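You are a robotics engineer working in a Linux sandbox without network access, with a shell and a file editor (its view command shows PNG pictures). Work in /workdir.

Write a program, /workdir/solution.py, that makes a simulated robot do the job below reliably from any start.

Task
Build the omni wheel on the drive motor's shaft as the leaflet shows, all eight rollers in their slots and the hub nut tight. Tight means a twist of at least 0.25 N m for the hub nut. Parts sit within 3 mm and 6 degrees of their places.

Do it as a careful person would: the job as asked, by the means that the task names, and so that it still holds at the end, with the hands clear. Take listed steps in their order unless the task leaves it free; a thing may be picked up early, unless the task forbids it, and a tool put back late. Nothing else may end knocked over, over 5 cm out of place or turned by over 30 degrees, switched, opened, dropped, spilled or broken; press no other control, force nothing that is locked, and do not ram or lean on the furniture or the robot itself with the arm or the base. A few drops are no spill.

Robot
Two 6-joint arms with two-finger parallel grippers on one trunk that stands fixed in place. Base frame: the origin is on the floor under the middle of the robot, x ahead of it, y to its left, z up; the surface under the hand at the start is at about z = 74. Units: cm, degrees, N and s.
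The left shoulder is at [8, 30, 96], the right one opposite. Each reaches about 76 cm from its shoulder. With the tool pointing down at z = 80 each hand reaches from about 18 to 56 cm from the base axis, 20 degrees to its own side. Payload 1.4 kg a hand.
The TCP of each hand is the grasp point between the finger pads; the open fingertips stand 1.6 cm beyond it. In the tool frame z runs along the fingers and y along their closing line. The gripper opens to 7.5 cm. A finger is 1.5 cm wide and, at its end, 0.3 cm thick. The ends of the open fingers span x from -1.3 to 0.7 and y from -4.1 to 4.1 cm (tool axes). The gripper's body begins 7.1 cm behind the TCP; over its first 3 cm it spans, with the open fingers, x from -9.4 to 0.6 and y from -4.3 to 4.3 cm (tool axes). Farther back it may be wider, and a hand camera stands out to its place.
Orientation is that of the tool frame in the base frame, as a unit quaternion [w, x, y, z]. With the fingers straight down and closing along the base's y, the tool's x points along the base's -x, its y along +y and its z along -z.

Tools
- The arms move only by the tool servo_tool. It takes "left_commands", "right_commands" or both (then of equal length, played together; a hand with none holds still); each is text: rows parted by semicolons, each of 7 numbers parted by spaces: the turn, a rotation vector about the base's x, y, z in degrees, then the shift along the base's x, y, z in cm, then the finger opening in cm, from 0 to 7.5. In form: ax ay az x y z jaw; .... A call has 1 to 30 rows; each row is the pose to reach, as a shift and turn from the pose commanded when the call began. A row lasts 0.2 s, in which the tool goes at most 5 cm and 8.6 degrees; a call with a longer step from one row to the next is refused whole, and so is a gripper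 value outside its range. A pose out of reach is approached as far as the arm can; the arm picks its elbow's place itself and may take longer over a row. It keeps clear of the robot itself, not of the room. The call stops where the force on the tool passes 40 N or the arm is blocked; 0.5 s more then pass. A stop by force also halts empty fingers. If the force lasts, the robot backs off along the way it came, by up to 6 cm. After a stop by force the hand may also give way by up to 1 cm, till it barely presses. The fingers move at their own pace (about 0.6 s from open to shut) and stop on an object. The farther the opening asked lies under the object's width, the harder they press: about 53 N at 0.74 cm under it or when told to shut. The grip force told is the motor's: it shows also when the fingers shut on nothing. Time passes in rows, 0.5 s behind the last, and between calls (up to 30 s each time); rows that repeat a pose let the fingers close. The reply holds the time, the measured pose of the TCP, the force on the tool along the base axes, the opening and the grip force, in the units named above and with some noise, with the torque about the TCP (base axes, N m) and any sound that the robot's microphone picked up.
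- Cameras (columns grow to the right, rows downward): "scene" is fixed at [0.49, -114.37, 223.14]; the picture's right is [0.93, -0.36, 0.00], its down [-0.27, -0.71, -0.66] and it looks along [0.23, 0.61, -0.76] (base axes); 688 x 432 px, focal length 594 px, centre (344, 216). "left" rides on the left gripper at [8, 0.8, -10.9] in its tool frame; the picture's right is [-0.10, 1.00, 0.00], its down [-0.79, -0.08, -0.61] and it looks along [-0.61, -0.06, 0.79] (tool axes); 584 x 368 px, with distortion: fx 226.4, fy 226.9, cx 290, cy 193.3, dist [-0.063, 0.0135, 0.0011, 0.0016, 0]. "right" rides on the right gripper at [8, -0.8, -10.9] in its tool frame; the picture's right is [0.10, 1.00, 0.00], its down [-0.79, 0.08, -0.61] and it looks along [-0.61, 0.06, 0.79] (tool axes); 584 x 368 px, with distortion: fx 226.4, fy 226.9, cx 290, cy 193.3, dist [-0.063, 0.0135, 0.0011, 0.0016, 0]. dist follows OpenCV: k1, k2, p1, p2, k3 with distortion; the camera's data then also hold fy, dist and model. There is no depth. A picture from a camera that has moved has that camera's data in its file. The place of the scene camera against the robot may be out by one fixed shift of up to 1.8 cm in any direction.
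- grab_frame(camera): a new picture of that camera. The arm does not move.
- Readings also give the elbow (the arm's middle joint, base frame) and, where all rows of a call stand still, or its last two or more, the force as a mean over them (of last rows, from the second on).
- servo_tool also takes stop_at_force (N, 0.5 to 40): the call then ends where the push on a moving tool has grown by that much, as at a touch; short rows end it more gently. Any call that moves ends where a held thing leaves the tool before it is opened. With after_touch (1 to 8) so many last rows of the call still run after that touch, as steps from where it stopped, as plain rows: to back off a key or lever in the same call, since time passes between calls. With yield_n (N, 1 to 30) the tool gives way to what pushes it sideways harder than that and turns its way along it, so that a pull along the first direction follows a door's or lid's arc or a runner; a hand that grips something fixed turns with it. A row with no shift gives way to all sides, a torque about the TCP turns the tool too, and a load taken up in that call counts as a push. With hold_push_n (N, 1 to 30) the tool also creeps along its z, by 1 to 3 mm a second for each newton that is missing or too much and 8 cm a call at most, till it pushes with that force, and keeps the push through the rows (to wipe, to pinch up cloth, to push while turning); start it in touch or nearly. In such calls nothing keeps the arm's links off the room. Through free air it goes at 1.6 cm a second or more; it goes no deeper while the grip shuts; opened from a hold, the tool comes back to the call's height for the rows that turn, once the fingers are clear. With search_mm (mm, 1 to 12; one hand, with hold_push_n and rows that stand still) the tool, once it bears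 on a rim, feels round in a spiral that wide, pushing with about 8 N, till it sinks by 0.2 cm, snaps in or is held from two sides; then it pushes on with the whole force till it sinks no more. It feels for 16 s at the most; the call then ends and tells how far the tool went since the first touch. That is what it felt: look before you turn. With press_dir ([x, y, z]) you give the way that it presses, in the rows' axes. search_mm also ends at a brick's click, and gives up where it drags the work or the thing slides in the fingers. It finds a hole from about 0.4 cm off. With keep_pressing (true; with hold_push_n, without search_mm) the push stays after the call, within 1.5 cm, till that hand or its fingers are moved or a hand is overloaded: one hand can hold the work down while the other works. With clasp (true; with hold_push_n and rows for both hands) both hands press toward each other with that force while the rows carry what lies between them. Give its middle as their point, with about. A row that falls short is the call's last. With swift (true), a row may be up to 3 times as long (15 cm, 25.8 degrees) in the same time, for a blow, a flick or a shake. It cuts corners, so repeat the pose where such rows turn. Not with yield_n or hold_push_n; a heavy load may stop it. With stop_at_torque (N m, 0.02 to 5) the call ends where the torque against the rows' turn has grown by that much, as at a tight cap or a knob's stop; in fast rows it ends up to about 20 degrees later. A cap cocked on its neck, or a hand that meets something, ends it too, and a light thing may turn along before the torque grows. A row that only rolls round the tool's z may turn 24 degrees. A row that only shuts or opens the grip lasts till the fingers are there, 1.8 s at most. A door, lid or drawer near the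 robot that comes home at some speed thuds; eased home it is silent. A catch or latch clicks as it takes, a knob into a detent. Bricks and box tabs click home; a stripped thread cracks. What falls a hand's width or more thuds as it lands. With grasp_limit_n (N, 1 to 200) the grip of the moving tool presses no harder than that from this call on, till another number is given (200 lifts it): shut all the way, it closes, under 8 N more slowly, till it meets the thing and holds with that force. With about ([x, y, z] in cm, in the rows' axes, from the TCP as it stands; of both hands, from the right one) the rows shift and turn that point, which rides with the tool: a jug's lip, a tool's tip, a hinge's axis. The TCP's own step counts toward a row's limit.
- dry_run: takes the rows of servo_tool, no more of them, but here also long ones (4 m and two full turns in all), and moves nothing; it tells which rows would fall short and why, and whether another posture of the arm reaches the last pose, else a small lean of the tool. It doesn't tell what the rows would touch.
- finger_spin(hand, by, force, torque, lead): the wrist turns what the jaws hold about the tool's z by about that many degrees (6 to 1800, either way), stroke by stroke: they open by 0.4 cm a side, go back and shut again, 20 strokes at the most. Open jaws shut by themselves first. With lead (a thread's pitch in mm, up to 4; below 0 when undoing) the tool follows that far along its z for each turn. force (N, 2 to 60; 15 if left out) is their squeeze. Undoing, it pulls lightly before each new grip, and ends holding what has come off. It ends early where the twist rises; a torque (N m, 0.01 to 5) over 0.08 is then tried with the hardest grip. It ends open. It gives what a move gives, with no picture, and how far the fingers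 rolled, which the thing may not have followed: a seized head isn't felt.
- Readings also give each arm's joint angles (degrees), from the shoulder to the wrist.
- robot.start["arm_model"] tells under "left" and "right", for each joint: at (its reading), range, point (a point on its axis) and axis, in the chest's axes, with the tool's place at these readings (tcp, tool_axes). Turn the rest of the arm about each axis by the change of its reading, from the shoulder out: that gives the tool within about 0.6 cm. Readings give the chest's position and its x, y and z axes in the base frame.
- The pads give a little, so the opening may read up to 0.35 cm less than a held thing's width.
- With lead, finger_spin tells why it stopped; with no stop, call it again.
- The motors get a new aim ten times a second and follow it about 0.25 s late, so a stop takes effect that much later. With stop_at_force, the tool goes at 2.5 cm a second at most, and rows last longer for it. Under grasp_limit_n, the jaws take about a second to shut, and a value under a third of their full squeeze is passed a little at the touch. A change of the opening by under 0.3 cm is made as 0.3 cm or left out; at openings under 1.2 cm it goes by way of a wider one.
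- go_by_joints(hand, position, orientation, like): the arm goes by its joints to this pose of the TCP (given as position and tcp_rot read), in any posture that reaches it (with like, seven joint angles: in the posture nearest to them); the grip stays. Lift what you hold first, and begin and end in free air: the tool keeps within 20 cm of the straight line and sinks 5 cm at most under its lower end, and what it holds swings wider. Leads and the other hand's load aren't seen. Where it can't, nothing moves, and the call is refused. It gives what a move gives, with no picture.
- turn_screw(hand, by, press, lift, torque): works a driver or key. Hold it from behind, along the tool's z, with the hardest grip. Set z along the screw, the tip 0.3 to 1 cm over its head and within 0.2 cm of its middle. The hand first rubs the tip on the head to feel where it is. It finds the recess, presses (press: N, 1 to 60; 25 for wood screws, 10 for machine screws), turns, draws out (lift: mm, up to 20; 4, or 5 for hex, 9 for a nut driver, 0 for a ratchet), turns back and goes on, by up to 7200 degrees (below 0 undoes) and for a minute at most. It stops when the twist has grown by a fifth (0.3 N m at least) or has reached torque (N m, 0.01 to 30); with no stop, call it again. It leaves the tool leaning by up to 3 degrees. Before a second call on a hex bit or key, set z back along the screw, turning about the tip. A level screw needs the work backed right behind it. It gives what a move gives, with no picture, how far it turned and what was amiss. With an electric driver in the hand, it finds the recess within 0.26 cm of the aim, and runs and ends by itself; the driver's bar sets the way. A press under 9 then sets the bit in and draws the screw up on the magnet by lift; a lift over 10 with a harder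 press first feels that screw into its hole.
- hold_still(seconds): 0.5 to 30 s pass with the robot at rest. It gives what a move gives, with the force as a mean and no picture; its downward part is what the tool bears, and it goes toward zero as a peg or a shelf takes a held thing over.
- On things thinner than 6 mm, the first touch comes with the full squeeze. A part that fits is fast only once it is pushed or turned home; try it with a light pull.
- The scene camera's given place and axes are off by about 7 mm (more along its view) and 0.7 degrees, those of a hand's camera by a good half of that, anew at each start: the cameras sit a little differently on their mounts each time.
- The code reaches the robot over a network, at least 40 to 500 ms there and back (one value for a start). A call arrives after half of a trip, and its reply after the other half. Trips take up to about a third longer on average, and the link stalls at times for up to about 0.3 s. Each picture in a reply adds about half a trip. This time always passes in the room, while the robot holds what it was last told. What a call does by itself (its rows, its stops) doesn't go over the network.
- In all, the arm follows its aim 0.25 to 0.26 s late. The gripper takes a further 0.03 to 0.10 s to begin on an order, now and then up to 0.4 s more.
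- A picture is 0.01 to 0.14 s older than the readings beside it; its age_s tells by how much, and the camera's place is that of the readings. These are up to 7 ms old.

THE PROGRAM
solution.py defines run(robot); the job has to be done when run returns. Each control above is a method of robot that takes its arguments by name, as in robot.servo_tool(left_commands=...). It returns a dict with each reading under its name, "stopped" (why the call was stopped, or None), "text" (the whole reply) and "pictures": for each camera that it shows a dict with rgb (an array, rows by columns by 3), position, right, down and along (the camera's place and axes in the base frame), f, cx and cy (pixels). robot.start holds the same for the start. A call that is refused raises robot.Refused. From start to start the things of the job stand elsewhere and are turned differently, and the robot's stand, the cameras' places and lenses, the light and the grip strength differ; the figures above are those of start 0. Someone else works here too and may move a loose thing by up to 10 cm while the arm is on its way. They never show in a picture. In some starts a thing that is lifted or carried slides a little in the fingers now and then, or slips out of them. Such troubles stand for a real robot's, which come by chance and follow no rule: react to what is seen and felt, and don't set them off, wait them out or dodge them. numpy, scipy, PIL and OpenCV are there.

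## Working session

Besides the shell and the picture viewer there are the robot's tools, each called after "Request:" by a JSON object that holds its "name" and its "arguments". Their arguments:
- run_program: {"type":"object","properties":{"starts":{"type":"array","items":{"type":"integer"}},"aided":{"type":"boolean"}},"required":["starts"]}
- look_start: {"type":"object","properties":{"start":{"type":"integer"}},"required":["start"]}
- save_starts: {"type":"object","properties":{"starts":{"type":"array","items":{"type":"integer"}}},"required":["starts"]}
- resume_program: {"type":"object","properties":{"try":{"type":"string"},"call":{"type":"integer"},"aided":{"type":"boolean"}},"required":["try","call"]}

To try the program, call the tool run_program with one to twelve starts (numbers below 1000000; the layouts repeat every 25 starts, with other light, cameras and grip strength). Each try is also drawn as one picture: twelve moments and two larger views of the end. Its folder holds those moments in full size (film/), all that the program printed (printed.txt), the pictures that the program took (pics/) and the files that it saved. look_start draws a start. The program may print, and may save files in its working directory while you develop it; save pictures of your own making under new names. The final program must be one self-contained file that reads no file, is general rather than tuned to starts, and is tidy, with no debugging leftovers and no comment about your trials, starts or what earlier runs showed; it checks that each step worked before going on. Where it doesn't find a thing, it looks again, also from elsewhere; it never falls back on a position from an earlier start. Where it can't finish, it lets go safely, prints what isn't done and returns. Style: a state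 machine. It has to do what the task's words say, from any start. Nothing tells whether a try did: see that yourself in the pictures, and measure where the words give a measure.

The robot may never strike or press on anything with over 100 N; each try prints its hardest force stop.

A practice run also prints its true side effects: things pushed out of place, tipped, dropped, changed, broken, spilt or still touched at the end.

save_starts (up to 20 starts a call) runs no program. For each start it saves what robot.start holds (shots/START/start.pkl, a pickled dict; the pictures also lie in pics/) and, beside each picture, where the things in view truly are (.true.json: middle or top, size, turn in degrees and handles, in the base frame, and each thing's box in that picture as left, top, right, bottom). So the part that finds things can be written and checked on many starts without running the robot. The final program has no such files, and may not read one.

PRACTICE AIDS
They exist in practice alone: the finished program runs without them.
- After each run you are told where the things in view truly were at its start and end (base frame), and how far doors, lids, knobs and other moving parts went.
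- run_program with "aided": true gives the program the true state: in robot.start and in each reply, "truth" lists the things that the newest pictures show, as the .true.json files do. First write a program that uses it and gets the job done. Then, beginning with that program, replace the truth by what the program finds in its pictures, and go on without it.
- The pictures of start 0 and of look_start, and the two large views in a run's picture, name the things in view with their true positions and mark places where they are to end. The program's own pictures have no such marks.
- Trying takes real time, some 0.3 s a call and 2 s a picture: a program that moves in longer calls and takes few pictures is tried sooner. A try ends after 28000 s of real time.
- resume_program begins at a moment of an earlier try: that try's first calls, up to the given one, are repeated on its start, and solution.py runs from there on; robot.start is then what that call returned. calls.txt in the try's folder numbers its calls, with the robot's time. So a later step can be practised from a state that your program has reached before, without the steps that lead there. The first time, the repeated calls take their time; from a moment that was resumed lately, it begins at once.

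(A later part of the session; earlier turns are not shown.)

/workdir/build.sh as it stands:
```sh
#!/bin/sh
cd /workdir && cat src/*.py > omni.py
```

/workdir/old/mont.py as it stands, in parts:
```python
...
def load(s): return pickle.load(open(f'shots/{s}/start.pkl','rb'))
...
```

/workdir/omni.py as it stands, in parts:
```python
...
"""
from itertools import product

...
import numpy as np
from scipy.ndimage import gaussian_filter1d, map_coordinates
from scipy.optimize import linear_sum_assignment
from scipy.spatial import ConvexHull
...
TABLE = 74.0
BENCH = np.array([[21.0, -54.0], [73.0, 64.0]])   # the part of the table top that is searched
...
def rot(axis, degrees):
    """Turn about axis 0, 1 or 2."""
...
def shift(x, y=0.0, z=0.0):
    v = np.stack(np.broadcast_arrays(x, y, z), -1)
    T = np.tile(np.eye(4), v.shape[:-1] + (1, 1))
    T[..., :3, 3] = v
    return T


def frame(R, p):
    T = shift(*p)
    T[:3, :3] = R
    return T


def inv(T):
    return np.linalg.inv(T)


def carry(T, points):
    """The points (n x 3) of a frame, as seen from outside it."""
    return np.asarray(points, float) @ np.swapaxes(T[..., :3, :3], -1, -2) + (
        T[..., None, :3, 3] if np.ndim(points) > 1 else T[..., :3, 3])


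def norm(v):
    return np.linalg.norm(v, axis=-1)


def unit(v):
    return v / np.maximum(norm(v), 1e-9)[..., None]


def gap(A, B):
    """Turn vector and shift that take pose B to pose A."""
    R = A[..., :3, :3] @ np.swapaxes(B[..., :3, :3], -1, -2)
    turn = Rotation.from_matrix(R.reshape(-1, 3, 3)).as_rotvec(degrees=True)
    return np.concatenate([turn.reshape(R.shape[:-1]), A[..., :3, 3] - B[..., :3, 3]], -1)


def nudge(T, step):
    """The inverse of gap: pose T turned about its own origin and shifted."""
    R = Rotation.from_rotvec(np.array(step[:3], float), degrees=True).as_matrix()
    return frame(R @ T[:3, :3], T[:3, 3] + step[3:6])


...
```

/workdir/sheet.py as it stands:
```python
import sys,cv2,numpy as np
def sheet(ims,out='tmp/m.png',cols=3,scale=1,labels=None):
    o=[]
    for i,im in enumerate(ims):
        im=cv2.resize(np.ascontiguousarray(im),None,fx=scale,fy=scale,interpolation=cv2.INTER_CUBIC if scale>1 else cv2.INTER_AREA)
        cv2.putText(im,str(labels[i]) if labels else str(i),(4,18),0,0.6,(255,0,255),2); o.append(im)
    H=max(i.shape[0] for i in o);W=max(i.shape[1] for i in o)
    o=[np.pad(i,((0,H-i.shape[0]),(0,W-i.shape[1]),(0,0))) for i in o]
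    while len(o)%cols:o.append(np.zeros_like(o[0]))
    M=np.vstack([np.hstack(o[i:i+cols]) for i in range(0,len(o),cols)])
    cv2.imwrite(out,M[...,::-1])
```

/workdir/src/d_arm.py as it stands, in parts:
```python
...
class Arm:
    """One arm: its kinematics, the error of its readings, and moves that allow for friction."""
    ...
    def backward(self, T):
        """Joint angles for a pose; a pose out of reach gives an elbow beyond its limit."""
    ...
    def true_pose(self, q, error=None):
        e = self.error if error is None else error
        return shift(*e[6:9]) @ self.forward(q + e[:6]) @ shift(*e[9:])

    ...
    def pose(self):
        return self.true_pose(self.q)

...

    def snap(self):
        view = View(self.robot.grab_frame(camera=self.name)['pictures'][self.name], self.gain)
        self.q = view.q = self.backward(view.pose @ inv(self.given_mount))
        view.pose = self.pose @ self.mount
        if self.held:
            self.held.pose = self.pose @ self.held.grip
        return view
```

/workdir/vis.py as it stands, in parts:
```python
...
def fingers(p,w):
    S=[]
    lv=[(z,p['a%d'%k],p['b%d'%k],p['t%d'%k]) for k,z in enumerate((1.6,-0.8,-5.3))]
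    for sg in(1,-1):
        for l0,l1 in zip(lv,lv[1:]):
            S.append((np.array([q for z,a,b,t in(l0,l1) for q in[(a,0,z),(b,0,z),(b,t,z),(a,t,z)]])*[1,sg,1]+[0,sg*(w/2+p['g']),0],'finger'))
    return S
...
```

View /workdir/tmp/m.png

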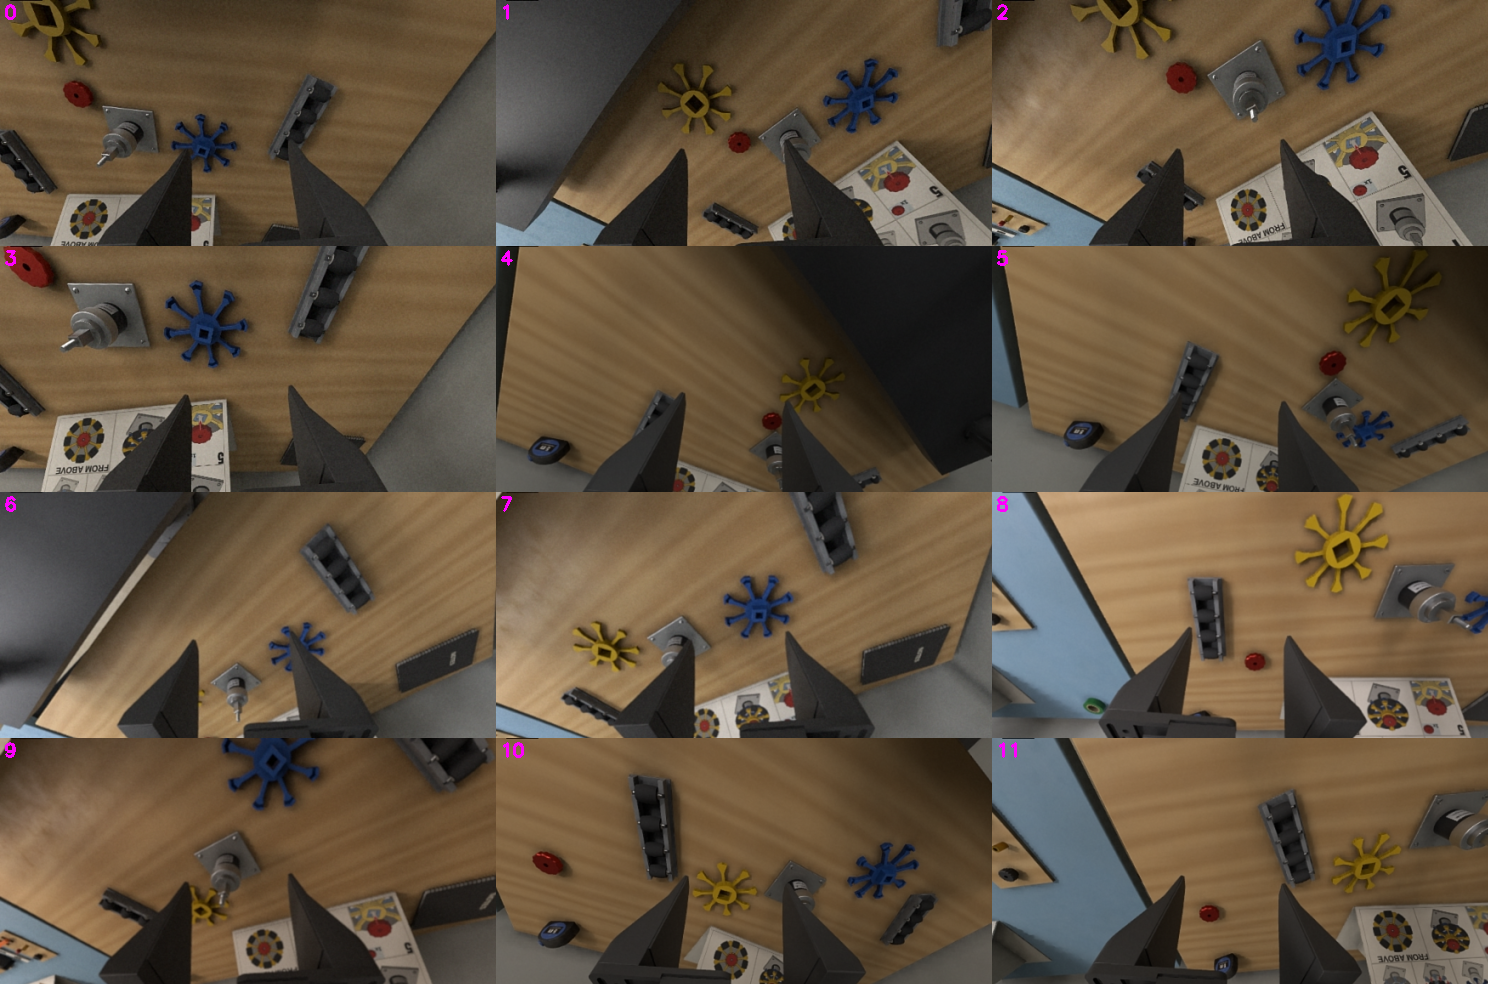

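```bash
cd /workdir && cat > src/b_shapes.py <<'E'


# ---------------------------------------------------------------- shapes of the things

WOOD, BLUE, YELLOW, RED, GREY, DARK, STEEL = range(7)
COLOURS = np.array([[150, 112, 68], [25, 55, 115], [150, 120, 14], [130, 20, 17],
                    [105, 105, 107], [40, 40, 40], [125, 125, 125]], float)


class Shape:
    """A union of convex solids, each with a colour, and sample points along its edges."""

    def __init__(self, name, solids, period=360.0):
        self.name, self.period = name, period      # it looks the same after a turn by the period
        self.corners = [np.asarray(corners, float) for corners, _ in solids]
        self.colours = np.array([colour for _, colour in solids])
        self.middles = np.array([c.mean(0) for c in self.corners])
        self.radii = np.array([norm(c - m).max() for c, m in zip(self.corners, self.middles)])
        self.radius = norm(np.vstack(self.corners)).max()
        self.planes, samples = [], []
        for corners in self.corners:
            hull = ConvexHull(corners)
            faces = hull.equations
            self.planes.append(faces[np.unique(faces.round(4) + 0.0, axis=0, return_index=True)[1]])
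            for i, j in product(range(len(faces)), range(3)):
                other = hull.neighbors[i, j]
                if other > i and faces[i, :3] @ faces[other, :3] < 0.99995:
                    a, b = corners[np.delete(hull.simplices[i], j)]
                    length = norm(b - a)
                    count = max(1, round(length / 0.2))
                    samples += [(*a + (b - a) * (k + 0.5) / count, *(b - a) / length, *faces[i, :3],
                                 *faces[other, :3], length / count) for k in range(count)]
        self.edges = self.real_edges(np.array(samples))

    def real_edges(self, edges):
        """Drops the samples on seams between the solids."""
        point, along, first, second = (edges[:, None, k:k + 3] for k in (0, 3, 6, 9))
        angle = (np.arange(16)[:, None] + 0.37) * np.pi / 8
        ring = point + 0.012 * (np.cos(angle) * first + np.sin(angle) * np.cross(along, first))
        filled = (self.distance(ring.reshape(-1, 3), 0.01) < 1e-4).reshape(-1, 16).sum(1)
        smooth = (first * second).sum((1, 2)) > 0.9
        return edges[np.where(smooth, filled <= 8, (filled <= 7) | ((filled >= 10) & (filled <= 14)))]

    def distance(self, points, reach):
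        """A lower bound of the points' signed distance from the shape, good up to reach."""
        result = np.full(len(points), float(reach))
        near = np.flatnonzero(norm(points) < self.radius + reach)
        for planes, middle, radius in zip(self.planes, self.middles, self.radii):
            i = near[norm(points[near] - middle) < radius + reach]
            result[i] = np.minimum(result[i], (points[i] @ planes[:, :3].T + planes[:, 3]).max(1))
        return result

    def cast(self, origin, rays):
        """Depth, colour and surface normal where rays from the origin first meet the shape."""
        depth, colour, normal = np.full(len(rays), np.inf), np.full(len(rays), WOOD), np.zeros_like(rays)
        offset = self.middles - origin
        near = (offset ** 2).sum(1) - (rays @ offset.T) ** 2 < self.radii ** 2
        for k in np.flatnonzero(near.any(0)):
            i, planes = np.flatnonzero(near[:, k]), self.planes[k]
            slope = rays[i] @ planes[:, :3].T + 1e-12
            reach = -(planes[:, :3] @ origin + planes[:, 3]) / slope
            entries = np.where(slope < 0, reach, -np.inf)
            enter, leave = entries.max(1), np.where(slope > 0, reach, np.inf).min(1)
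            hit = (enter > 0) & (enter < leave) & (enter < depth[i])
            i = i[hit]
            depth[i], colour[i], normal[i] = enter[hit], self.colours[k], planes[entries[hit].argmax(1), :3]
        return depth, colour, normal


def prism(outline, bottom, top):
    return np.array([[x, y, z] for z in (bottom, top) for x, y in outline], float)


def box(x0, x1, y0, y1, bottom, top):
    return prism([(x0, y0), (x1, y0), (x1, y1), (x0, y1)], bottom, top)


def lathe(*profile, sides=32):
    angles = np.arange(sides) * 2 * np.pi / sides
    return np.array([[r * np.cos(a), r * np.sin(a), z] for r, z in profile for a in angles])


def around(solids, count, colour):
    return [(carry(rot(2, 360 * k / count), solid), colour) for k in range(count) for solid in solids]


def wheel_solids(colour, hole, hub, spoke, heads):
    """A hub with a square hole and eight spokes; heads lists the steps of their ends: from, to, height."""
    arc = [(2.61 * np.cos(a), 2.61 * np.sin(a)) for a in np.linspace(-np.pi / 4, np.pi / 4, 11)]
    slope = np.tan(np.pi / 8)
    arms = [carry(rot(2, 22.5), box(2.5, 5.6, -0.3, 0.3, 0, spoke))]
    arms += [prism([(a, 1.7), (b, 1.7), (b, b * slope), (a, a * slope)], 0, height) * [1, side, 1]
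             for a, b, height in heads for side in (1, -1)]
    return around([prism([(hole, -hole), *arc, (hole, hole)], 0, hub)], 4, colour) + around(arms, 8, colour)


def cradle_solids():
    notches = [-9] + [y + d for y in CRADLE_SEATS[:, 1, 3] for d in (-0.32, 0.32)] + [9]
    wall = [box(1.72, 2.46, -9, 9, 0.5, 1.85)]
    wall += [box(1.72, 2.46, a, b, 1.85, 2.3) for a, b in zip(notches[::2], notches[1::2])]
    return [(box(-3.1, 3.1, -9, 9, 0, 0.5), GREY)] + around(wall, 2, GREY)


def roller_solids():
    barrel = lathe(*[(1.3 - 0.2 * f * f, 1.6 * f) for f in np.linspace(-1, 1, 7)], sides=24)
    solids = [(barrel, DARK), (lathe((0.65, -1.66), (0.65, 1.66), sides=16), STEEL),
              (lathe((0.25, -2.15), (0.25, 2.15), sides=16), STEEL)]
    return [(corners[:, [2, 0, 1]], colour) for corners, colour in solids]


def nut_solids():
    angles = np.linspace(-1, 1, 5) * np.pi / 12
    rim = [(r * np.cos(a), r * np.sin(a)) for a, r in zip(angles, 2.4 - 0.18 * np.linspace(-1, 1, 5) ** 2)]
    return around([prism([(0.41, 0.11), (0.41, -0.11), *rim], 0, NUT_HEIGHT)], 12, RED)


def finger_solids(side):
    sections = [[(x, side * y, z) for x in (back, front) for y in (0.024, 0.024 + thickness)]
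                for z, back, front, thickness in FINGER_SECTIONS]
    return [(np.array(a + b), DARK) for a, b in zip(sections, sections[1:])]


COLLAR, SQUARE_TOP, STUD_TOP = 7.65, 10.38, 12.67       # heights on the motor
HUB, BOSS_TOP, COVER_HEIGHT, NUT_HEIGHT = 1.17, 2.8, 1.76, 1.75
FINGER_SECTIONS = np.array([(1.6, -0.67, 0.636, 0.277), (-0.8, -2.37, 0.566, 0.712), (-5.3, -5.14, 0.765, 2.37)])
CRADLE_SEATS = shift(0, (np.arange(4) - 1.5) * 4.6, 2.1)
SLOTS = rot(2, 45.0 * np.arange(8)) @ shift(6.0, 0, 0.85) @ rot(2, 90.0)     # a roller's axis is its x

MOTOR = Shape('motor', [
    (box(-5, 5, -5, 5, 0, 0.6), GREY), (lathe((2.42, 0.6), (2.42, 4.4)), DARK),
    (lathe((2.68, 4.4), (2.68, 6.62)), STEEL), (lathe((1.8, 6.62), (1.8, COLLAR)), STEEL),
    (np.vstack([box(-0.69, 0.69, -0.69, 0.69, COLLAR, SQUARE_TOP - 0.13),
                box(-0.56, 0.56, -0.56, 0.56, COLLAR, SQUARE_TOP)]), STEEL),
    (lathe((0.41, SQUARE_TOP), (0.41, STUD_TOP - 0.15), (0.29, STUD_TOP), sides=20), STEEL)], 90)
HALF = Shape('slotted half',
             wheel_solids(BLUE, 0.715, HUB, 1.12, [(4.59, 5.72, 1.12), (5.72, 6.29, 0.6), (6.29, 6.65, 1.12)])
             + around([prism([(0.715, -0.715), (1.3, -1.3), (1.3, 1.3), (0.715, 0.715)], HUB, BOSS_TOP)], 4, BLUE), 90)
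COVER = Shape('cover', wheel_solids(YELLOW, 1.32, COVER_HEIGHT, 0.78, [(4.59, 6.65, 0.78)]), 90)
NUT = Shape('hub nut', nut_solids(), 30)
ROLLER = Shape('roller', roller_solids(), 180)
CRADLE = Shape('cradle', cradle_solids(), 180)
FINGERS = [Shape('finger', finger_solids(side)) for side in (1, -1)]
PALM = box(-9.4, 1.8, -7.2, 7.2, -11.0, -5.0)


class Thing:
    """A shape at a pose."""

    def __init__(self, shape, pose):
        self.shape, self.pose = shape, pose
        self.grip = None        # its pose in the tool's frame while it is held
        self.cradle = None      # the cradle that a roller lies in

    @property
    def place(self):
        return self.pose[:3, 3]

    def moved(self, motion):
        return Thing(self.shape, motion @ self.pose)


def cast(things, origin, rays):
    """Depth, colour and surface normal of what the rays meet first."""
    depth, colour, normal = np.full(len(rays), np.inf), np.full(len(rays), WOOD), np.zeros_like(rays)
    for thing in things:
        R = thing.pose[:3, :3]
        d, c, n = thing.shape.cast((origin - thing.place) @ R, rays @ R)
        first = d < depth
        depth[first], colour[first], normal[first] = d[first], c[first], n[first] @ R.T
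    return depth, colour, normal
E
cat > src/c_view.py <<'E'


# ---------------------------------------------------------------- pictures

def contrast_table():
    """For each pair of colours, the mix of channels that steps up by one from the second to the first."""
    table = np.zeros((len(COLOURS), len(COLOURS), 3))
    for (i, inner), (o, outer) in product(enumerate(COLOURS), repeat=2):
        kept, dropped = (outer, inner) if i == DARK else (inner, outer)
        mix = kept - unit(dropped) * (kept @ unit(dropped))     # blind to shadows on the dropped colour
        if norm(mix) < 10:
            mix = np.ones(3) * ((i == DARK) != (o == DARK))
        if mix.any():
            table[i, o] = mix / (mix @ (inner - outer)) * (inner + outer).sum() / 2
    return table


CONTRAST = contrast_table()


class View:
    """A hand camera's picture with its lens and its pose."""

    def __init__(self, picture, gain=1.0):
        self.rgb = (picture['rgb'] * gain).astype(np.float32)
        self.size = np.array(self.rgb.shape[1::-1])
        self.focal = np.array([picture['f'], picture.get('fy', picture['f'])])
        self.centre = np.array([picture['cx'], picture['cy']])
        self.dist = np.array(picture.get('dist', np.zeros(5)), float)
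        axes = np.array([picture['right'], picture['down'], picture['along']]).T
        self.pose = frame(Rotation.from_matrix(axes).as_matrix(), picture['position'])
        self.hidden = np.zeros(self.rgb.shape[:2], bool)      # covered by the hand and what it holds

    @property
    def eye(self):
        return self.pose[:3, 3]

    def project(self, points):
        X = (points - self.eye) @ self.pose[:3, :3]
        xy = X[..., :2] / np.maximum(X[..., 2:], 0.3)
        x, y = np.moveaxis(xy / np.maximum(norm(xy)[..., None] / 2.5, 1), -1, 0)
        k1, k2, p1, p2 = self.dist[:4]
        r2 = x * x + y * y
        g = 1 + k1 * r2 + k2 * r2 * r2
        return np.stack([x * g + 2 * p1 * x * y + p2 * (r2 + 2 * x * x),
                         y * g + p1 * (r2 + 2 * y * y) + 2 * p2 * x * y], -1) * self.focal + self.centre

    def rays(self, pixels):
        K = np.array([[self.focal[0], 0, self.centre[0]], [0, self.focal[1], self.centre[1]], [0, 0, 1]])
        xy = cv2.undistortPoints(np.array(pixels, float).reshape(-1, 1, 2), K, self.dist).reshape(-1, 2)
        return unit(np.c_[xy, np.ones(len(xy))]) @ self.pose[:3, :3].T

    def ground(self, pixels, height):
        """Where the pixels' rays meet a level plane."""
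        rays = self.rays(pixels)
        return self.eye + rays * ((height - self.eye[2]) / np.minimum(rays[:, 2], -1e-3))[:, None]

    def open_at(self, pixels, hidden=None):
        """Which pixels lie in the picture and are not covered."""
        u, v = np.moveaxis(np.clip(pixels.round(), 0, self.size - 1).astype(int), -1, 0)
        inside = ((pixels > 2) & (pixels < self.size - 3)).all(-1)
        return inside & ~(self.hidden if hidden is None else hidden)[v, u]

    def outline(self, things, solids=()):
        mask = np.zeros(self.rgb.shape[:2], np.uint8)
        for corners in [carry(t.pose, c) for t in things for c in t.shape.corners] + list(solids):
            hull = cv2.convexHull((self.project(corners) * 8).round().astype(np.int32))
            cv2.fillConvexPoly(mask, hull, 1, shift=3)
        return mask

    @cached_property
    def hues(self):
        """Each pixel's nearest colour regardless of brightness; all colourless ones count as grey."""
        rgb = cv2.GaussianBlur(self.rgb, (0, 0), 0.7) + 0.5
        known = COLOURS[:DARK] / COLOURS[:DARK].sum(1, keepdims=True)
        hue = rgb / rgb.sum(2, keepdims=True)
        return ((known ** 2).sum(1) - 2 * hue @ known.T).argmin(2)

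    def blobs(self, colour, least, most):
        """Table points of the patches of a colour whose area (cm2) is between least and most."""
        mask = cv2.morphologyEx(((self.hues == colour) & ~self.hidden).astype(np.uint8), cv2.MORPH_CLOSE, np.ones((3, 3)))
        count, labels, stats, _ = cv2.connectedComponentsWithStats(mask)
        for k in 1 + np.flatnonzero(stats[1:count, cv2.CC_STAT_AREA] > 30):
            pixels = np.argwhere(labels == k)[:, ::-1]
            middle = pixels.mean(0)
            a, b, c = self.ground(middle + [[0, 0], [1, 0], [0, 1]], TABLE + 1)
            area = len(pixels) * norm(np.cross(b - a, c - a))
            if least < area < most and (a[:2] > BENCH[0]).all() and (a[:2] < BENCH[1]).all():
                yield a

    def match(self, shape, pose, turns, reach):
        """Slides the shape's outline over the table; gives the best score (up to 1) and its pose."""
        colour = min(shape.colours[0], GREY)
        pad = 2 * reach + 8
        layers = [np.pad(np.where(self.hidden, 0.5, self.hues == c).astype(np.float32), pad, constant_values=0.5)
                  for c in (colour, WOOD)]
        best = (-1.0, pose)
        for T in pose @ rot(2, np.asarray(turns, float)):
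            body = self.outline([Thing(shape, T)])
            grown = cv2.dilate(body, np.ones((7, 7)))
            if body.sum() < 20 or (grown - body).sum() < 20:
                continue
            u, v, w, h = cv2.boundingRect(grown)
            window = np.s_[v + pad - reach:v + h + pad + reach, u + pad - reach:u + w + pad + reach]
            scores = sum(cv2.matchTemplate(layer[window], (mask[v:v + h, u:u + w] / mask.sum()).astype(np.float32),
                                           cv2.TM_CCORR) for layer, mask in zip(layers, (body, grown - body))) - 1
            _, score, _, offset = cv2.minMaxLoc(scores)
            if score > best[0]:
                start, end = self.ground(np.array([u + w / 2, v + h / 2]) + [[0, 0], np.array(offset) - reach], T[2, 3] + 0.5)
                best = (score, shift(*(end - start)) @ T)
        return best


class Fit:
    """Moves a rigid group of things till their edges lie on those of a picture.

    The first thing's pose is held to the prior pose with the given covariance of turn and shift.
    """

    def __init__(self, view, group, others, prior, spread, ranges=(8, 5, 3, 2), hidden=None):
        self.view, self.group, self.others = view, group, others
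        self.hidden = view.hidden if hidden is None else hidden
        self.pose, self.bias = group[0].pose, 0.0
        self.quality = self.evidence = self.seen = 0.0
        self.information = np.zeros((6, 6))
        stiffness = np.diag([0.0] * 6 + [6.0])
        stiffness[:6, :6] = np.linalg.inv(spread)
        for k, reach in enumerate(ranges):
            if k in (0, len(ranges) - 2) and not self.sample_edges():
                return
            target, strength = self.measure(reach)
            for _ in range(3):
                miss, J = self.linearise(target)
                weight = self.share * np.minimum(strength / 0.2, 1) / (1 + (miss / (0.25 * reach)) ** 2) / (0.35 * reach) ** 2
                H = J.T @ (J * weight[:, None])
                step = -np.linalg.solve(H + stiffness, J.T @ (weight * miss) + stiffness @ np.r_[gap(self.pose, prior), self.bias])
                self.pose, self.bias = nudge(self.pose, step), self.bias + step[6]
        self.information = H[:6, :6] - np.outer(H[6, :6], H[6, :6]) / (H[6, 6] + stiffness[6, 6])
        found = self.share * (strength > 0) * (np.abs(miss) < 1.0)
        self.seen = self.share[self.signed].sum()
        self.quality = found[self.signed].sum() / max(self.seen, 4.0)
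        self.evidence = (found * np.minimum(strength / 0.1, 1) - 0.4 * self.share).sum()

    @property
    def motion(self):
        return self.pose @ inv(self.group[0].pose)

    def sample_edges(self):
        """Lists the edge points that should show, with their outward normals and colours."""
        view = self.view
        group = [thing.moved(self.motion) for thing in self.group]
        edges = np.vstack([np.c_[carry(t.pose, t.shape.edges[:, :3]),
                                 (t.shape.edges[:, 3:12].reshape(-1, 3) @ t.pose[:3, :3].T).reshape(-1, 9),
                                 t.shape.edges[:, 12]] for t in group])
        sight = edges[:, :3] - view.eye
        first, second = (edges[:, 6:9] * sight).sum(1) < 0, (edges[:, 9:12] * sight).sum(1) < 0
        smooth = (edges[:, 6:9] * edges[:, 9:12]).sum(1) > 0.9
        keep = np.where(smooth, first != second, first | second) & view.open_at(view.project(edges[:, :3]), self.hidden)
        if keep.sum() < 8:
            return False
        edges, sight, smooth = edges[keep], sight[keep], smooth[keep]
        pixels = view.project(edges[:, :3])
        along = view.project(edges[:, :3] + edges[:, 3:6] * edges[:, 12:]) - pixels
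        normal = unit(along[:, ::-1] * [1, -1])
        rays = np.vstack([unit(sight), view.rays(pixels - 1.2 * normal), view.rays(pixels + 1.2 * normal)])
        depth, colour, facing = (a.reshape(3, len(edges), -1).squeeze() for a in cast(group + self.others, view.eye, rays))
        flip = depth[2] < depth[1]
        inner, outer = np.where(flip, colour[[2, 1]], colour[[1, 2]])
        keep = ((depth[0] > norm(sight) - np.where(smooth, 0.6, 0.08)) & (depth[1:].min(0) > norm(sight) - 1.5)
                & (inner != WOOD) & ((inner != outer) | ((facing[1] * facing[2]).sum(1) < 0.8)))
        self.points = carry(inv(self.pose), edges[keep, :3])
        self.normal = np.where(flip[:, None], -normal, normal)[keep]
        self.mix = CONTRAST[inner[keep], outer[keep]]
        self.signed = self.mix.any(1)
        self.share = np.minimum(norm(along[keep]) / 4, 1)
        return keep.sum() >= 8

    def measure(self, reach):
        """Seeks each edge along its normal; gives the pixels found and their strength, zero for none."""
        pixels = self.view.project(carry(self.pose, self.points))
        offsets = np.arange(-reach - 2, reach + 2.01, 0.5)
        track = pixels[:, None] + offsets[:, None] * self.normal[:, None]
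        across = self.normal[:, None, ::-1] * [1, -1]
        rgb = sum(cv2.remap(self.view.rgb, (track + k * across).astype(np.float32), None, cv2.INTER_LINEAR)
                  for k in (-1, 0, 1)) / 3
        light = rgb.sum(2) + 15
        signal = np.where(self.signed[:, None], (rgb * self.mix[:, None]).sum(2) / light.mean(1, keepdims=True), np.log(light))
        slope = -2 * gaussian_filter1d(signal, 1.2, axis=1, order=1)
        slope = np.where(self.signed[:, None], slope, np.abs(slope) * (reach <= 2))
        score = slope * np.exp(-0.5 * (offsets / reach) ** 2) * self.view.open_at(track, self.hidden)
        best = score[:, 4:-4].argmax(1) + 4
        a, b, c = (slope[np.arange(len(best)), best + k] for k in (-1, 0, 1))
        good = (b > 0.04) & (b >= a) & (b >= c) & (score[np.arange(len(best)), best] > 0)
        offset = offsets[best] + good * 0.25 * (a - c) / np.minimum(a - 2 * b + c, -1e-6)
        return pixels + offset[:, None] * self.normal, b * good

    def linearise(self, target):
        points = carry(self.pose, self.points)
        arm = points - self.pose[:3, 3]
        moves = [np.cross(np.radians(e), arm) for e in np.eye(3)] + list(np.eye(3))
        pixels = self.view.project(points)
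        J = [((self.view.project(points + 0.01 * move) - pixels) * self.normal).sum(1) / 0.01 for move in moves]
        return ((pixels - target) * self.normal).sum(1) + self.bias * self.signed, np.stack(J + [1.0 * self.signed], 1)


def spread(turn, move, pose=np.eye(4)):
    """Covariance from the spreads of turn and shift along the axes of a pose."""
    A = np.kron(np.eye(2), pose[:3, :3])
    return A @ np.diag(np.r_[np.ones(3) * turn, np.ones(3) * move] ** 2) @ A.T
E
python - <<'E'
s=open('/workdir/src/a_head.py').read()
s=s.replace("from itertools import product","from functools import cached_property\nfrom itertools import product").replace("gaussian_filter1d, map_coordinates","gaussian_filter1d").replace("import linear_sum_assignment","import least_squares, linear_sum_assignment")
open('/workdir/src/a_head.py','w').write(s)
s=open('/workdir/src/d_arm.py').read()
j=s.index("    def snap(")
s=s[:j]+'''    def fingers(self):
        return [Thing(shape, self.pose @ shift(0, side * self.width / 2, 0)) for shape, side in zip(FINGERS, (1, -1))]

    def snap(self):
        view = View(self.robot.grab_frame(camera=self.name)['pictures'][self.name], self.gain)
        view.arm, view.width = self, self.width
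        view.q = self.q = self.backward(view.pose @ inv(self.given_mount))
        if self.held:
            self.held.pose = self.pose @ self.held.grip
        return self.place_view(view)

    def place_view(self, view):
        """Gives a picture the camera's true pose and marks what the hand covers."""
        tool = self.true_pose(view.q)
        view.pose = tool @ self.mount
        view.fingers = [Thing(shape, tool @ shift(0, side * view.width / 2, 0)) for shape, side in zip(FINGERS, (1, -1))]
        view.palm = view.outline([], [carry(tool, PALM)]) > 0
        covered = view.outline(view.fingers + [self.held] * bool(self.held)) | view.palm
        view.hidden = cv2.dilate(covered, np.ones((7, 7))) > 0
        return view

    def calibrate_camera(self, views):
        """Sets the white balance by the table top and the camera's place on the hand by its fingers."""
        pixels = np.mgrid[10:views[0].size[0] - 10:8, 10:views[0].size[1] - 10:8].reshape(2, -1).T
        wood = []
        for view in views:
            spot = view.ground(pixels, TABLE)[:, :2]
            u, v = pixels[view.open_at(pixels) & ((spot > BENCH[0] + 5) & (spot < BENCH[1] - 5)).all(1)].T
            wood.append(view.rgb[v, u])
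        wood = np.vstack(wood)
        light = wood.sum(1, keepdims=True) + 1
        gain = COLOURS[WOOD] / np.median(wood / light, 0) / np.median(light)
        self.gain = self.gain * gain
        for view in views:
            view.rgb *= gain.astype(np.float32)
        for ranges in ((16, 10, 6, 3, 2.1), (4, 3, 2.1, 2.1)):
            shifts, weights = [], []
            for view in views:
                tool = self.true_pose(view.q)
                base = cv2.dilate(view.palm.astype(np.uint8), np.ones((21, 21))) > 0
                fit = Fit(view, view.fingers, [], view.fingers[0].pose, spread(0.1, 0.5), ranges, base)
                shifts.append(carry(inv(tool) @ fit.motion @ tool, [0, 0, 0.5]) - [0, 0, 0.5])
                weights.append(fit.quality)
            good = np.array(weights) >= np.median(weights)
            self.mount = shift(*-np.median(np.array(shifts)[good], 0)) @ self.mount
            for view in views:
                self.place_view(view)
'''
s=s.replace('''    def fingers(self):
        return [Thing(shape, self.pose @ shift(0, side * self.width / 2, 0)) for shape, side in zip(FINGERS, (1, -1))]

''','')
open('/workdir/src/d_arm.py','w').write(s)
E
./build.sh
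cat > dbg.py <<'E'
from omni import *
import omni,pickle,json,time
from sheet import sheet
np.set_printoptions(precision=2,suppress=True,linewidth=200)
def draw(view,fits=(),scale=2,alpha=1.3):
    im=cv2.resize(cv2.convertScaleAbs(view.rgb,alpha=alpha),None,fx=scale,fy=scale,interpolation=cv2.INTER_CUBIC)
    for f in fits:
        if not hasattr(f,'points') or len(f.points)<8: continue
        for u,s in zip(view.project(carry(f.pose,f.points)),f.signed):
            cv2.circle(im,tuple(int(round(x*8)) for x in (u+.5)*scale-.5),6,(255,0,0) if s else (0,255,0),-1,cv2.LINE_AA,3)
    return im
def truth(s):
    tr={}
    for c in('scene','left','right'):
        for t in json.load(open(f'/workdir/shots/{s%25}/pics/000_{c}.true.json'))['things']: tr[(t['name'],round(t['centre'][0]),round(t['centre'][1]))]=t
    return list(tr.values())
E
cat > tmp/t1.py <<'E'
import sys;sys.path.insert(0,'/workdir')
import time;t=time.time()
from dbg import *
print('import',time.time()-t)
for s in (1,2,5,9,16,17):
    st,L=pickle.load(open(f'runs/013_start{s}/log.pkl','rb'))
    class R:
        start=st
        def grab_frame(camera): return {'pictures':{camera:R.p}}
    for h in('left','right'):
        a=Arm(R,h);V=[]
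        for hh,p,w in L:
            if hh==h: R.p=p;V.append(a.snap())
        t=time.time();a.calibrate_camera(V);print(s,h,a.gain,(a.mount-a.given_mount)[:3,3],round(time.time()-t,2))
        for v in V:
            out=[];t=time.time()
            for shape,c,lo,hi,turns in((HALF,BLUE,25,160,range(0,45,9)),(COVER,YELLOW,25,160,range(0,45,9)),(NUT,RED,8,50,[0]),(MOTOR,GREY,60,330,range(0,90,15)),(CRADLE,GREY,60,330,range(0,180,12))):
                for p in v.blobs(c,lo,hi):
                    sc,T=v.match(shape,shift(p[0],p[1],74),turns,24); sc,T=v.match(shape,T,[-5,-2,0,2,5],6)
                    if sc<.3: continue
                    f=Fit(v,[Thing(shape,T)],[],T,spread(5,2))
                    out.append('%s(%.0f,%.0f,%.0f) m%.2f q%.2f n%.0f'%(shape.name[:4],*f.pose[:3,3],sc,f.quality,f.seen))
            if s in(2,17): print('   ',*out,round(time.time()-t,2))
E
python tmp/t1.py
```

```text
import 1.71234130859375
1 left [1.21 1.1  0.96] [ 0.52 -0.52  0.24] 0.17
1 right [1.03 0.95 0.85] [-0.16 -0.23  0.16] 0.17
2 left [1.44 1.35 1.22] [-0.11  0.69  0.4 ] 0.17
    slot(46,30,74) m0.39 q0.53 n133 cove(26,6,74) m0.48 q0.59 n148 hub (38,5,73) m0.80 q0.70 n31 moto(34,51,74) m0.45 q0.39 n124 moto(45,14,73) m0.76 q0.74 n91 moto(62,-14,74) m0.32 q0.19 n95 crad(38,49,74) m0.82 q0.79 n98 crad(47,11,73) m0.48 q0.23 n80 crad(57,-15,75) m0.76 q0.73 n52 crad(74,-9,74) m0.35 q0.39 n27 1.05
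    slot(46,30,73) m0.49 q0.52 n174 cove(25,6,74) m0.67 q0.52 n195 hub (38,6,73) m0.77 q0.55 n25 moto(44,15,74) m0.62 q0.82 n71 0.43
    slot(46,30,73) m0.51 q0.63 n204 hub (38,6,73) m0.84 q0.70 n33 hub (70,29,76) m0.32 q0.40 n25 moto(45,15,73) m0.89 q0.75 n112 moto(70,7,74) m0.32 q0.43 n31 crad(46,13,74) m0.36 q0.19 n128 crad(69,3,74) m0.41 q0.71 n26 0.6
    slot(46,30,74) m0.44 q0.53 n222 hub (38,4,73) m0.86 q0.63 n39 moto(41,49,73) m0.41 q0.13 n143 moto(45,14,74) m0.82 q0.68 n148 moto(63,-17,74) m0.63 q0.44 n46 crad(38,49,74) m0.87 q0.73 n100 crad(45,11,74) m0.43 q0.12 n112 crad(58,-16,74) m0.78 q0.72 n35 crad(71,32,74) m0.32 q0.25 n34 0.87
2 right [1.4  1.31 1.19] [0.39 0.51 0.7 ] 0.18
    hub (38,4,73) m0.66 q0.47 n34 moto(52,-18,74) m0.35 q0.15 n83 crad(57,-16,73) m0.75 q0.67 n63 0.29
    cove(27,5,73) m0.76 q0.61 n139 hub (39,6,73) m0.56 q0.48 n16 0.15
    cove(27,6,73) m0.71 q0.55 n229 hub (39,6,73) m0.75 q0.56 n29 moto(54,-14,73) m0.50 q0.27 n90 moto(46,15,73) m0.56 q0.64 n99 moto(46,14,73) m0.41 q0.35 n83 moto(71,-5,75) m0.38 q0.52 n52 crad(58,-16,73) m0.75 q0.73 n53 crad(49,11,75) m0.41 q0.34 n47 crad(41,48,73) m0.76 q0.63 n70 crad(70,-1,74) m0.44 q0.53 n53 1.04
    moto(53,-18,75) m0.44 q0.21 n118 crad(58,-15,73) m0.85 q0.64 n84 0.26
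5 left [1.22 1.2  1.17] [-0.13 -0.14  0.26] 0.19
5 right [1.19 1.12 1.07] [ 0.31 -0.11 -0.19] 0.18
9 left [1.17 1.09 0.94] [ 0.65  0.41 -0.53] 0.16
9 right [1.08 1.04 0.91] [ 0.29  0.04 -0.58] 0.17
16 left [1.63 1.45 1.25] [0.3  0.04 0.29] 0.16
16 right [1.35 1.27 1.15] [ 0.64  0.17 -0.54] 0.19
17 left [1.37 1.36 1.27] [-0.13  0.58  0.24] 0.16
    slot(35,20,73) m0.39 q0.38 n183 cove(54,-7,71) m0.30 q0.43 n117 moto(38,38,75) m0.39 q0.17 n117 crad(43,39,73) m0.74 q0.41 n93 crad(70,-4,74) m0.36 q0.50 n28 0.54
    slot(38,21,74) m0.43 q0.52 n192 moto(43,38,74) m0.42 q0.21 n142 crad(45,41,74) m0.83 q0.68 n119 0.37
    slot(37,21,74) m0.46 q0.64 n200 cove(57,-7,72) m0.36 q0.49 n71 moto(49,6,73) m0.70 q0.70 n102 crad(50,-21,74) m0.42 q0.53 n38 0.52
    cove(55,-8,71) m0.35 q0.45 n137 moto(45,41,74) m0.37 q0.19 n141 crad(44,40,72) m0.82 q0.45 n86 0.31
17 right [1.37 1.32 1.22] [ 0.36  0.35 -0.24] 0.17
    cove(56,-8,73) m0.77 q0.63 n122 moto(48,5,71) m0.56 q0.66 n108 moto(47,-29,75) m0.36 q0.32 n56 crad(46,1,75) m0.36 q0.12 n91 crad(51,-25,72) m0.59 q0.59 n37 0.51
    hub (72,-43,74) m0.81 q0.65 n26 moto(49,-24,74) m0.46 q0.22 n100 crad(56,-25,71) m0.77 q0.39 n88 0.25
    slot(37,19,73) m0.49 q0.50 n151 cove(59,-8,74) m0.82 q0.58 n143 hub (71,-44,74) m0.84 q0.70 n30 moto(48,-24,75) m0.43 q0.21 n129 crad(53,-25,74) m0.83 q0.68 n128 crad(43,38,74) m0.75 q0.50 n52 0.64
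    cove(57,-8,73) m0.79 q0.58 n142 hub (69,-43,73) m0.75 q0.75 n21 moto(47,-25,73) m0.44 q0.28 n102 moto(48,5,72) m0.63 q0.77 n96 crad(51,-25,73) m0.87 q0.67 n105 crad(45,1,74) m0.48 q0.07 n86 0.53
```

```bash
cd /workdir && cat > tmp/t2.py <<'E'
import sys;sys.path.insert(0,'/workdir')
from dbg import *
ims=[]
for s,h,k in ((2,'left',3),(17,'left',2)):
    st,L=pickle.load(open(f'runs/013_start{s}/log.pkl','rb'))
    class R:
        start=st
        def grab_frame(camera): return {'pictures':{camera:R.p}}
    a=Arm(R,h);V=[]
    for hh,p,w in L:
        if hh==h: R.p=p;V.append(a.snap())
    a.calibrate_camera(V);v=V[k];F=[Fit(v,v.fingers,[],v.fingers[0].pose,spread(.001,.001),(2,2),v.palm)]
    for shape,c,lo,hi,turns in((HALF,BLUE,25,160,range(0,45,9)),(COVER,YELLOW,25,160,range(0,45,9)),(NUT,RED,8,50,[0]),(MOTOR,GREY,60,330,range(0,90,15)),(CRADLE,GREY,60,330,range(0,180,12))):
        for p in v.blobs(c,lo,hi):
            sc,T=v.match(shape,shift(p[0],p[1],74),turns,24); sc,T=v.match(shape,T,[-5,-2,0,2,5],6)
            if sc<(.7 if c==GREY else .3): continue
            F.append(Fit(v,[Thing(shape,T)],[],T,spread(5,2)));print(shape.name,F[-1].bias,F[-1].quality)
    ims.append(draw(v,F,3)[:720,100:1400])
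sheet(ims,cols=1)
E
python tmp/t2.py
```

```text
slotted half 0.03480415136817371 0.534827894310895
hub nut -0.24749753588881285 0.6334685055765561
motor -0.10357926698562417 0.6794617206132878
cradle 0.08050116410052825 0.733889399481103
cradle 0.03832043118283102 0.7169895540237948
slotted half 0.08716759979176608 0.6409993403291949
cover 0.11892160458296158 0.4932703398144732
motor -0.338575658287743 0.7031617819262324
```

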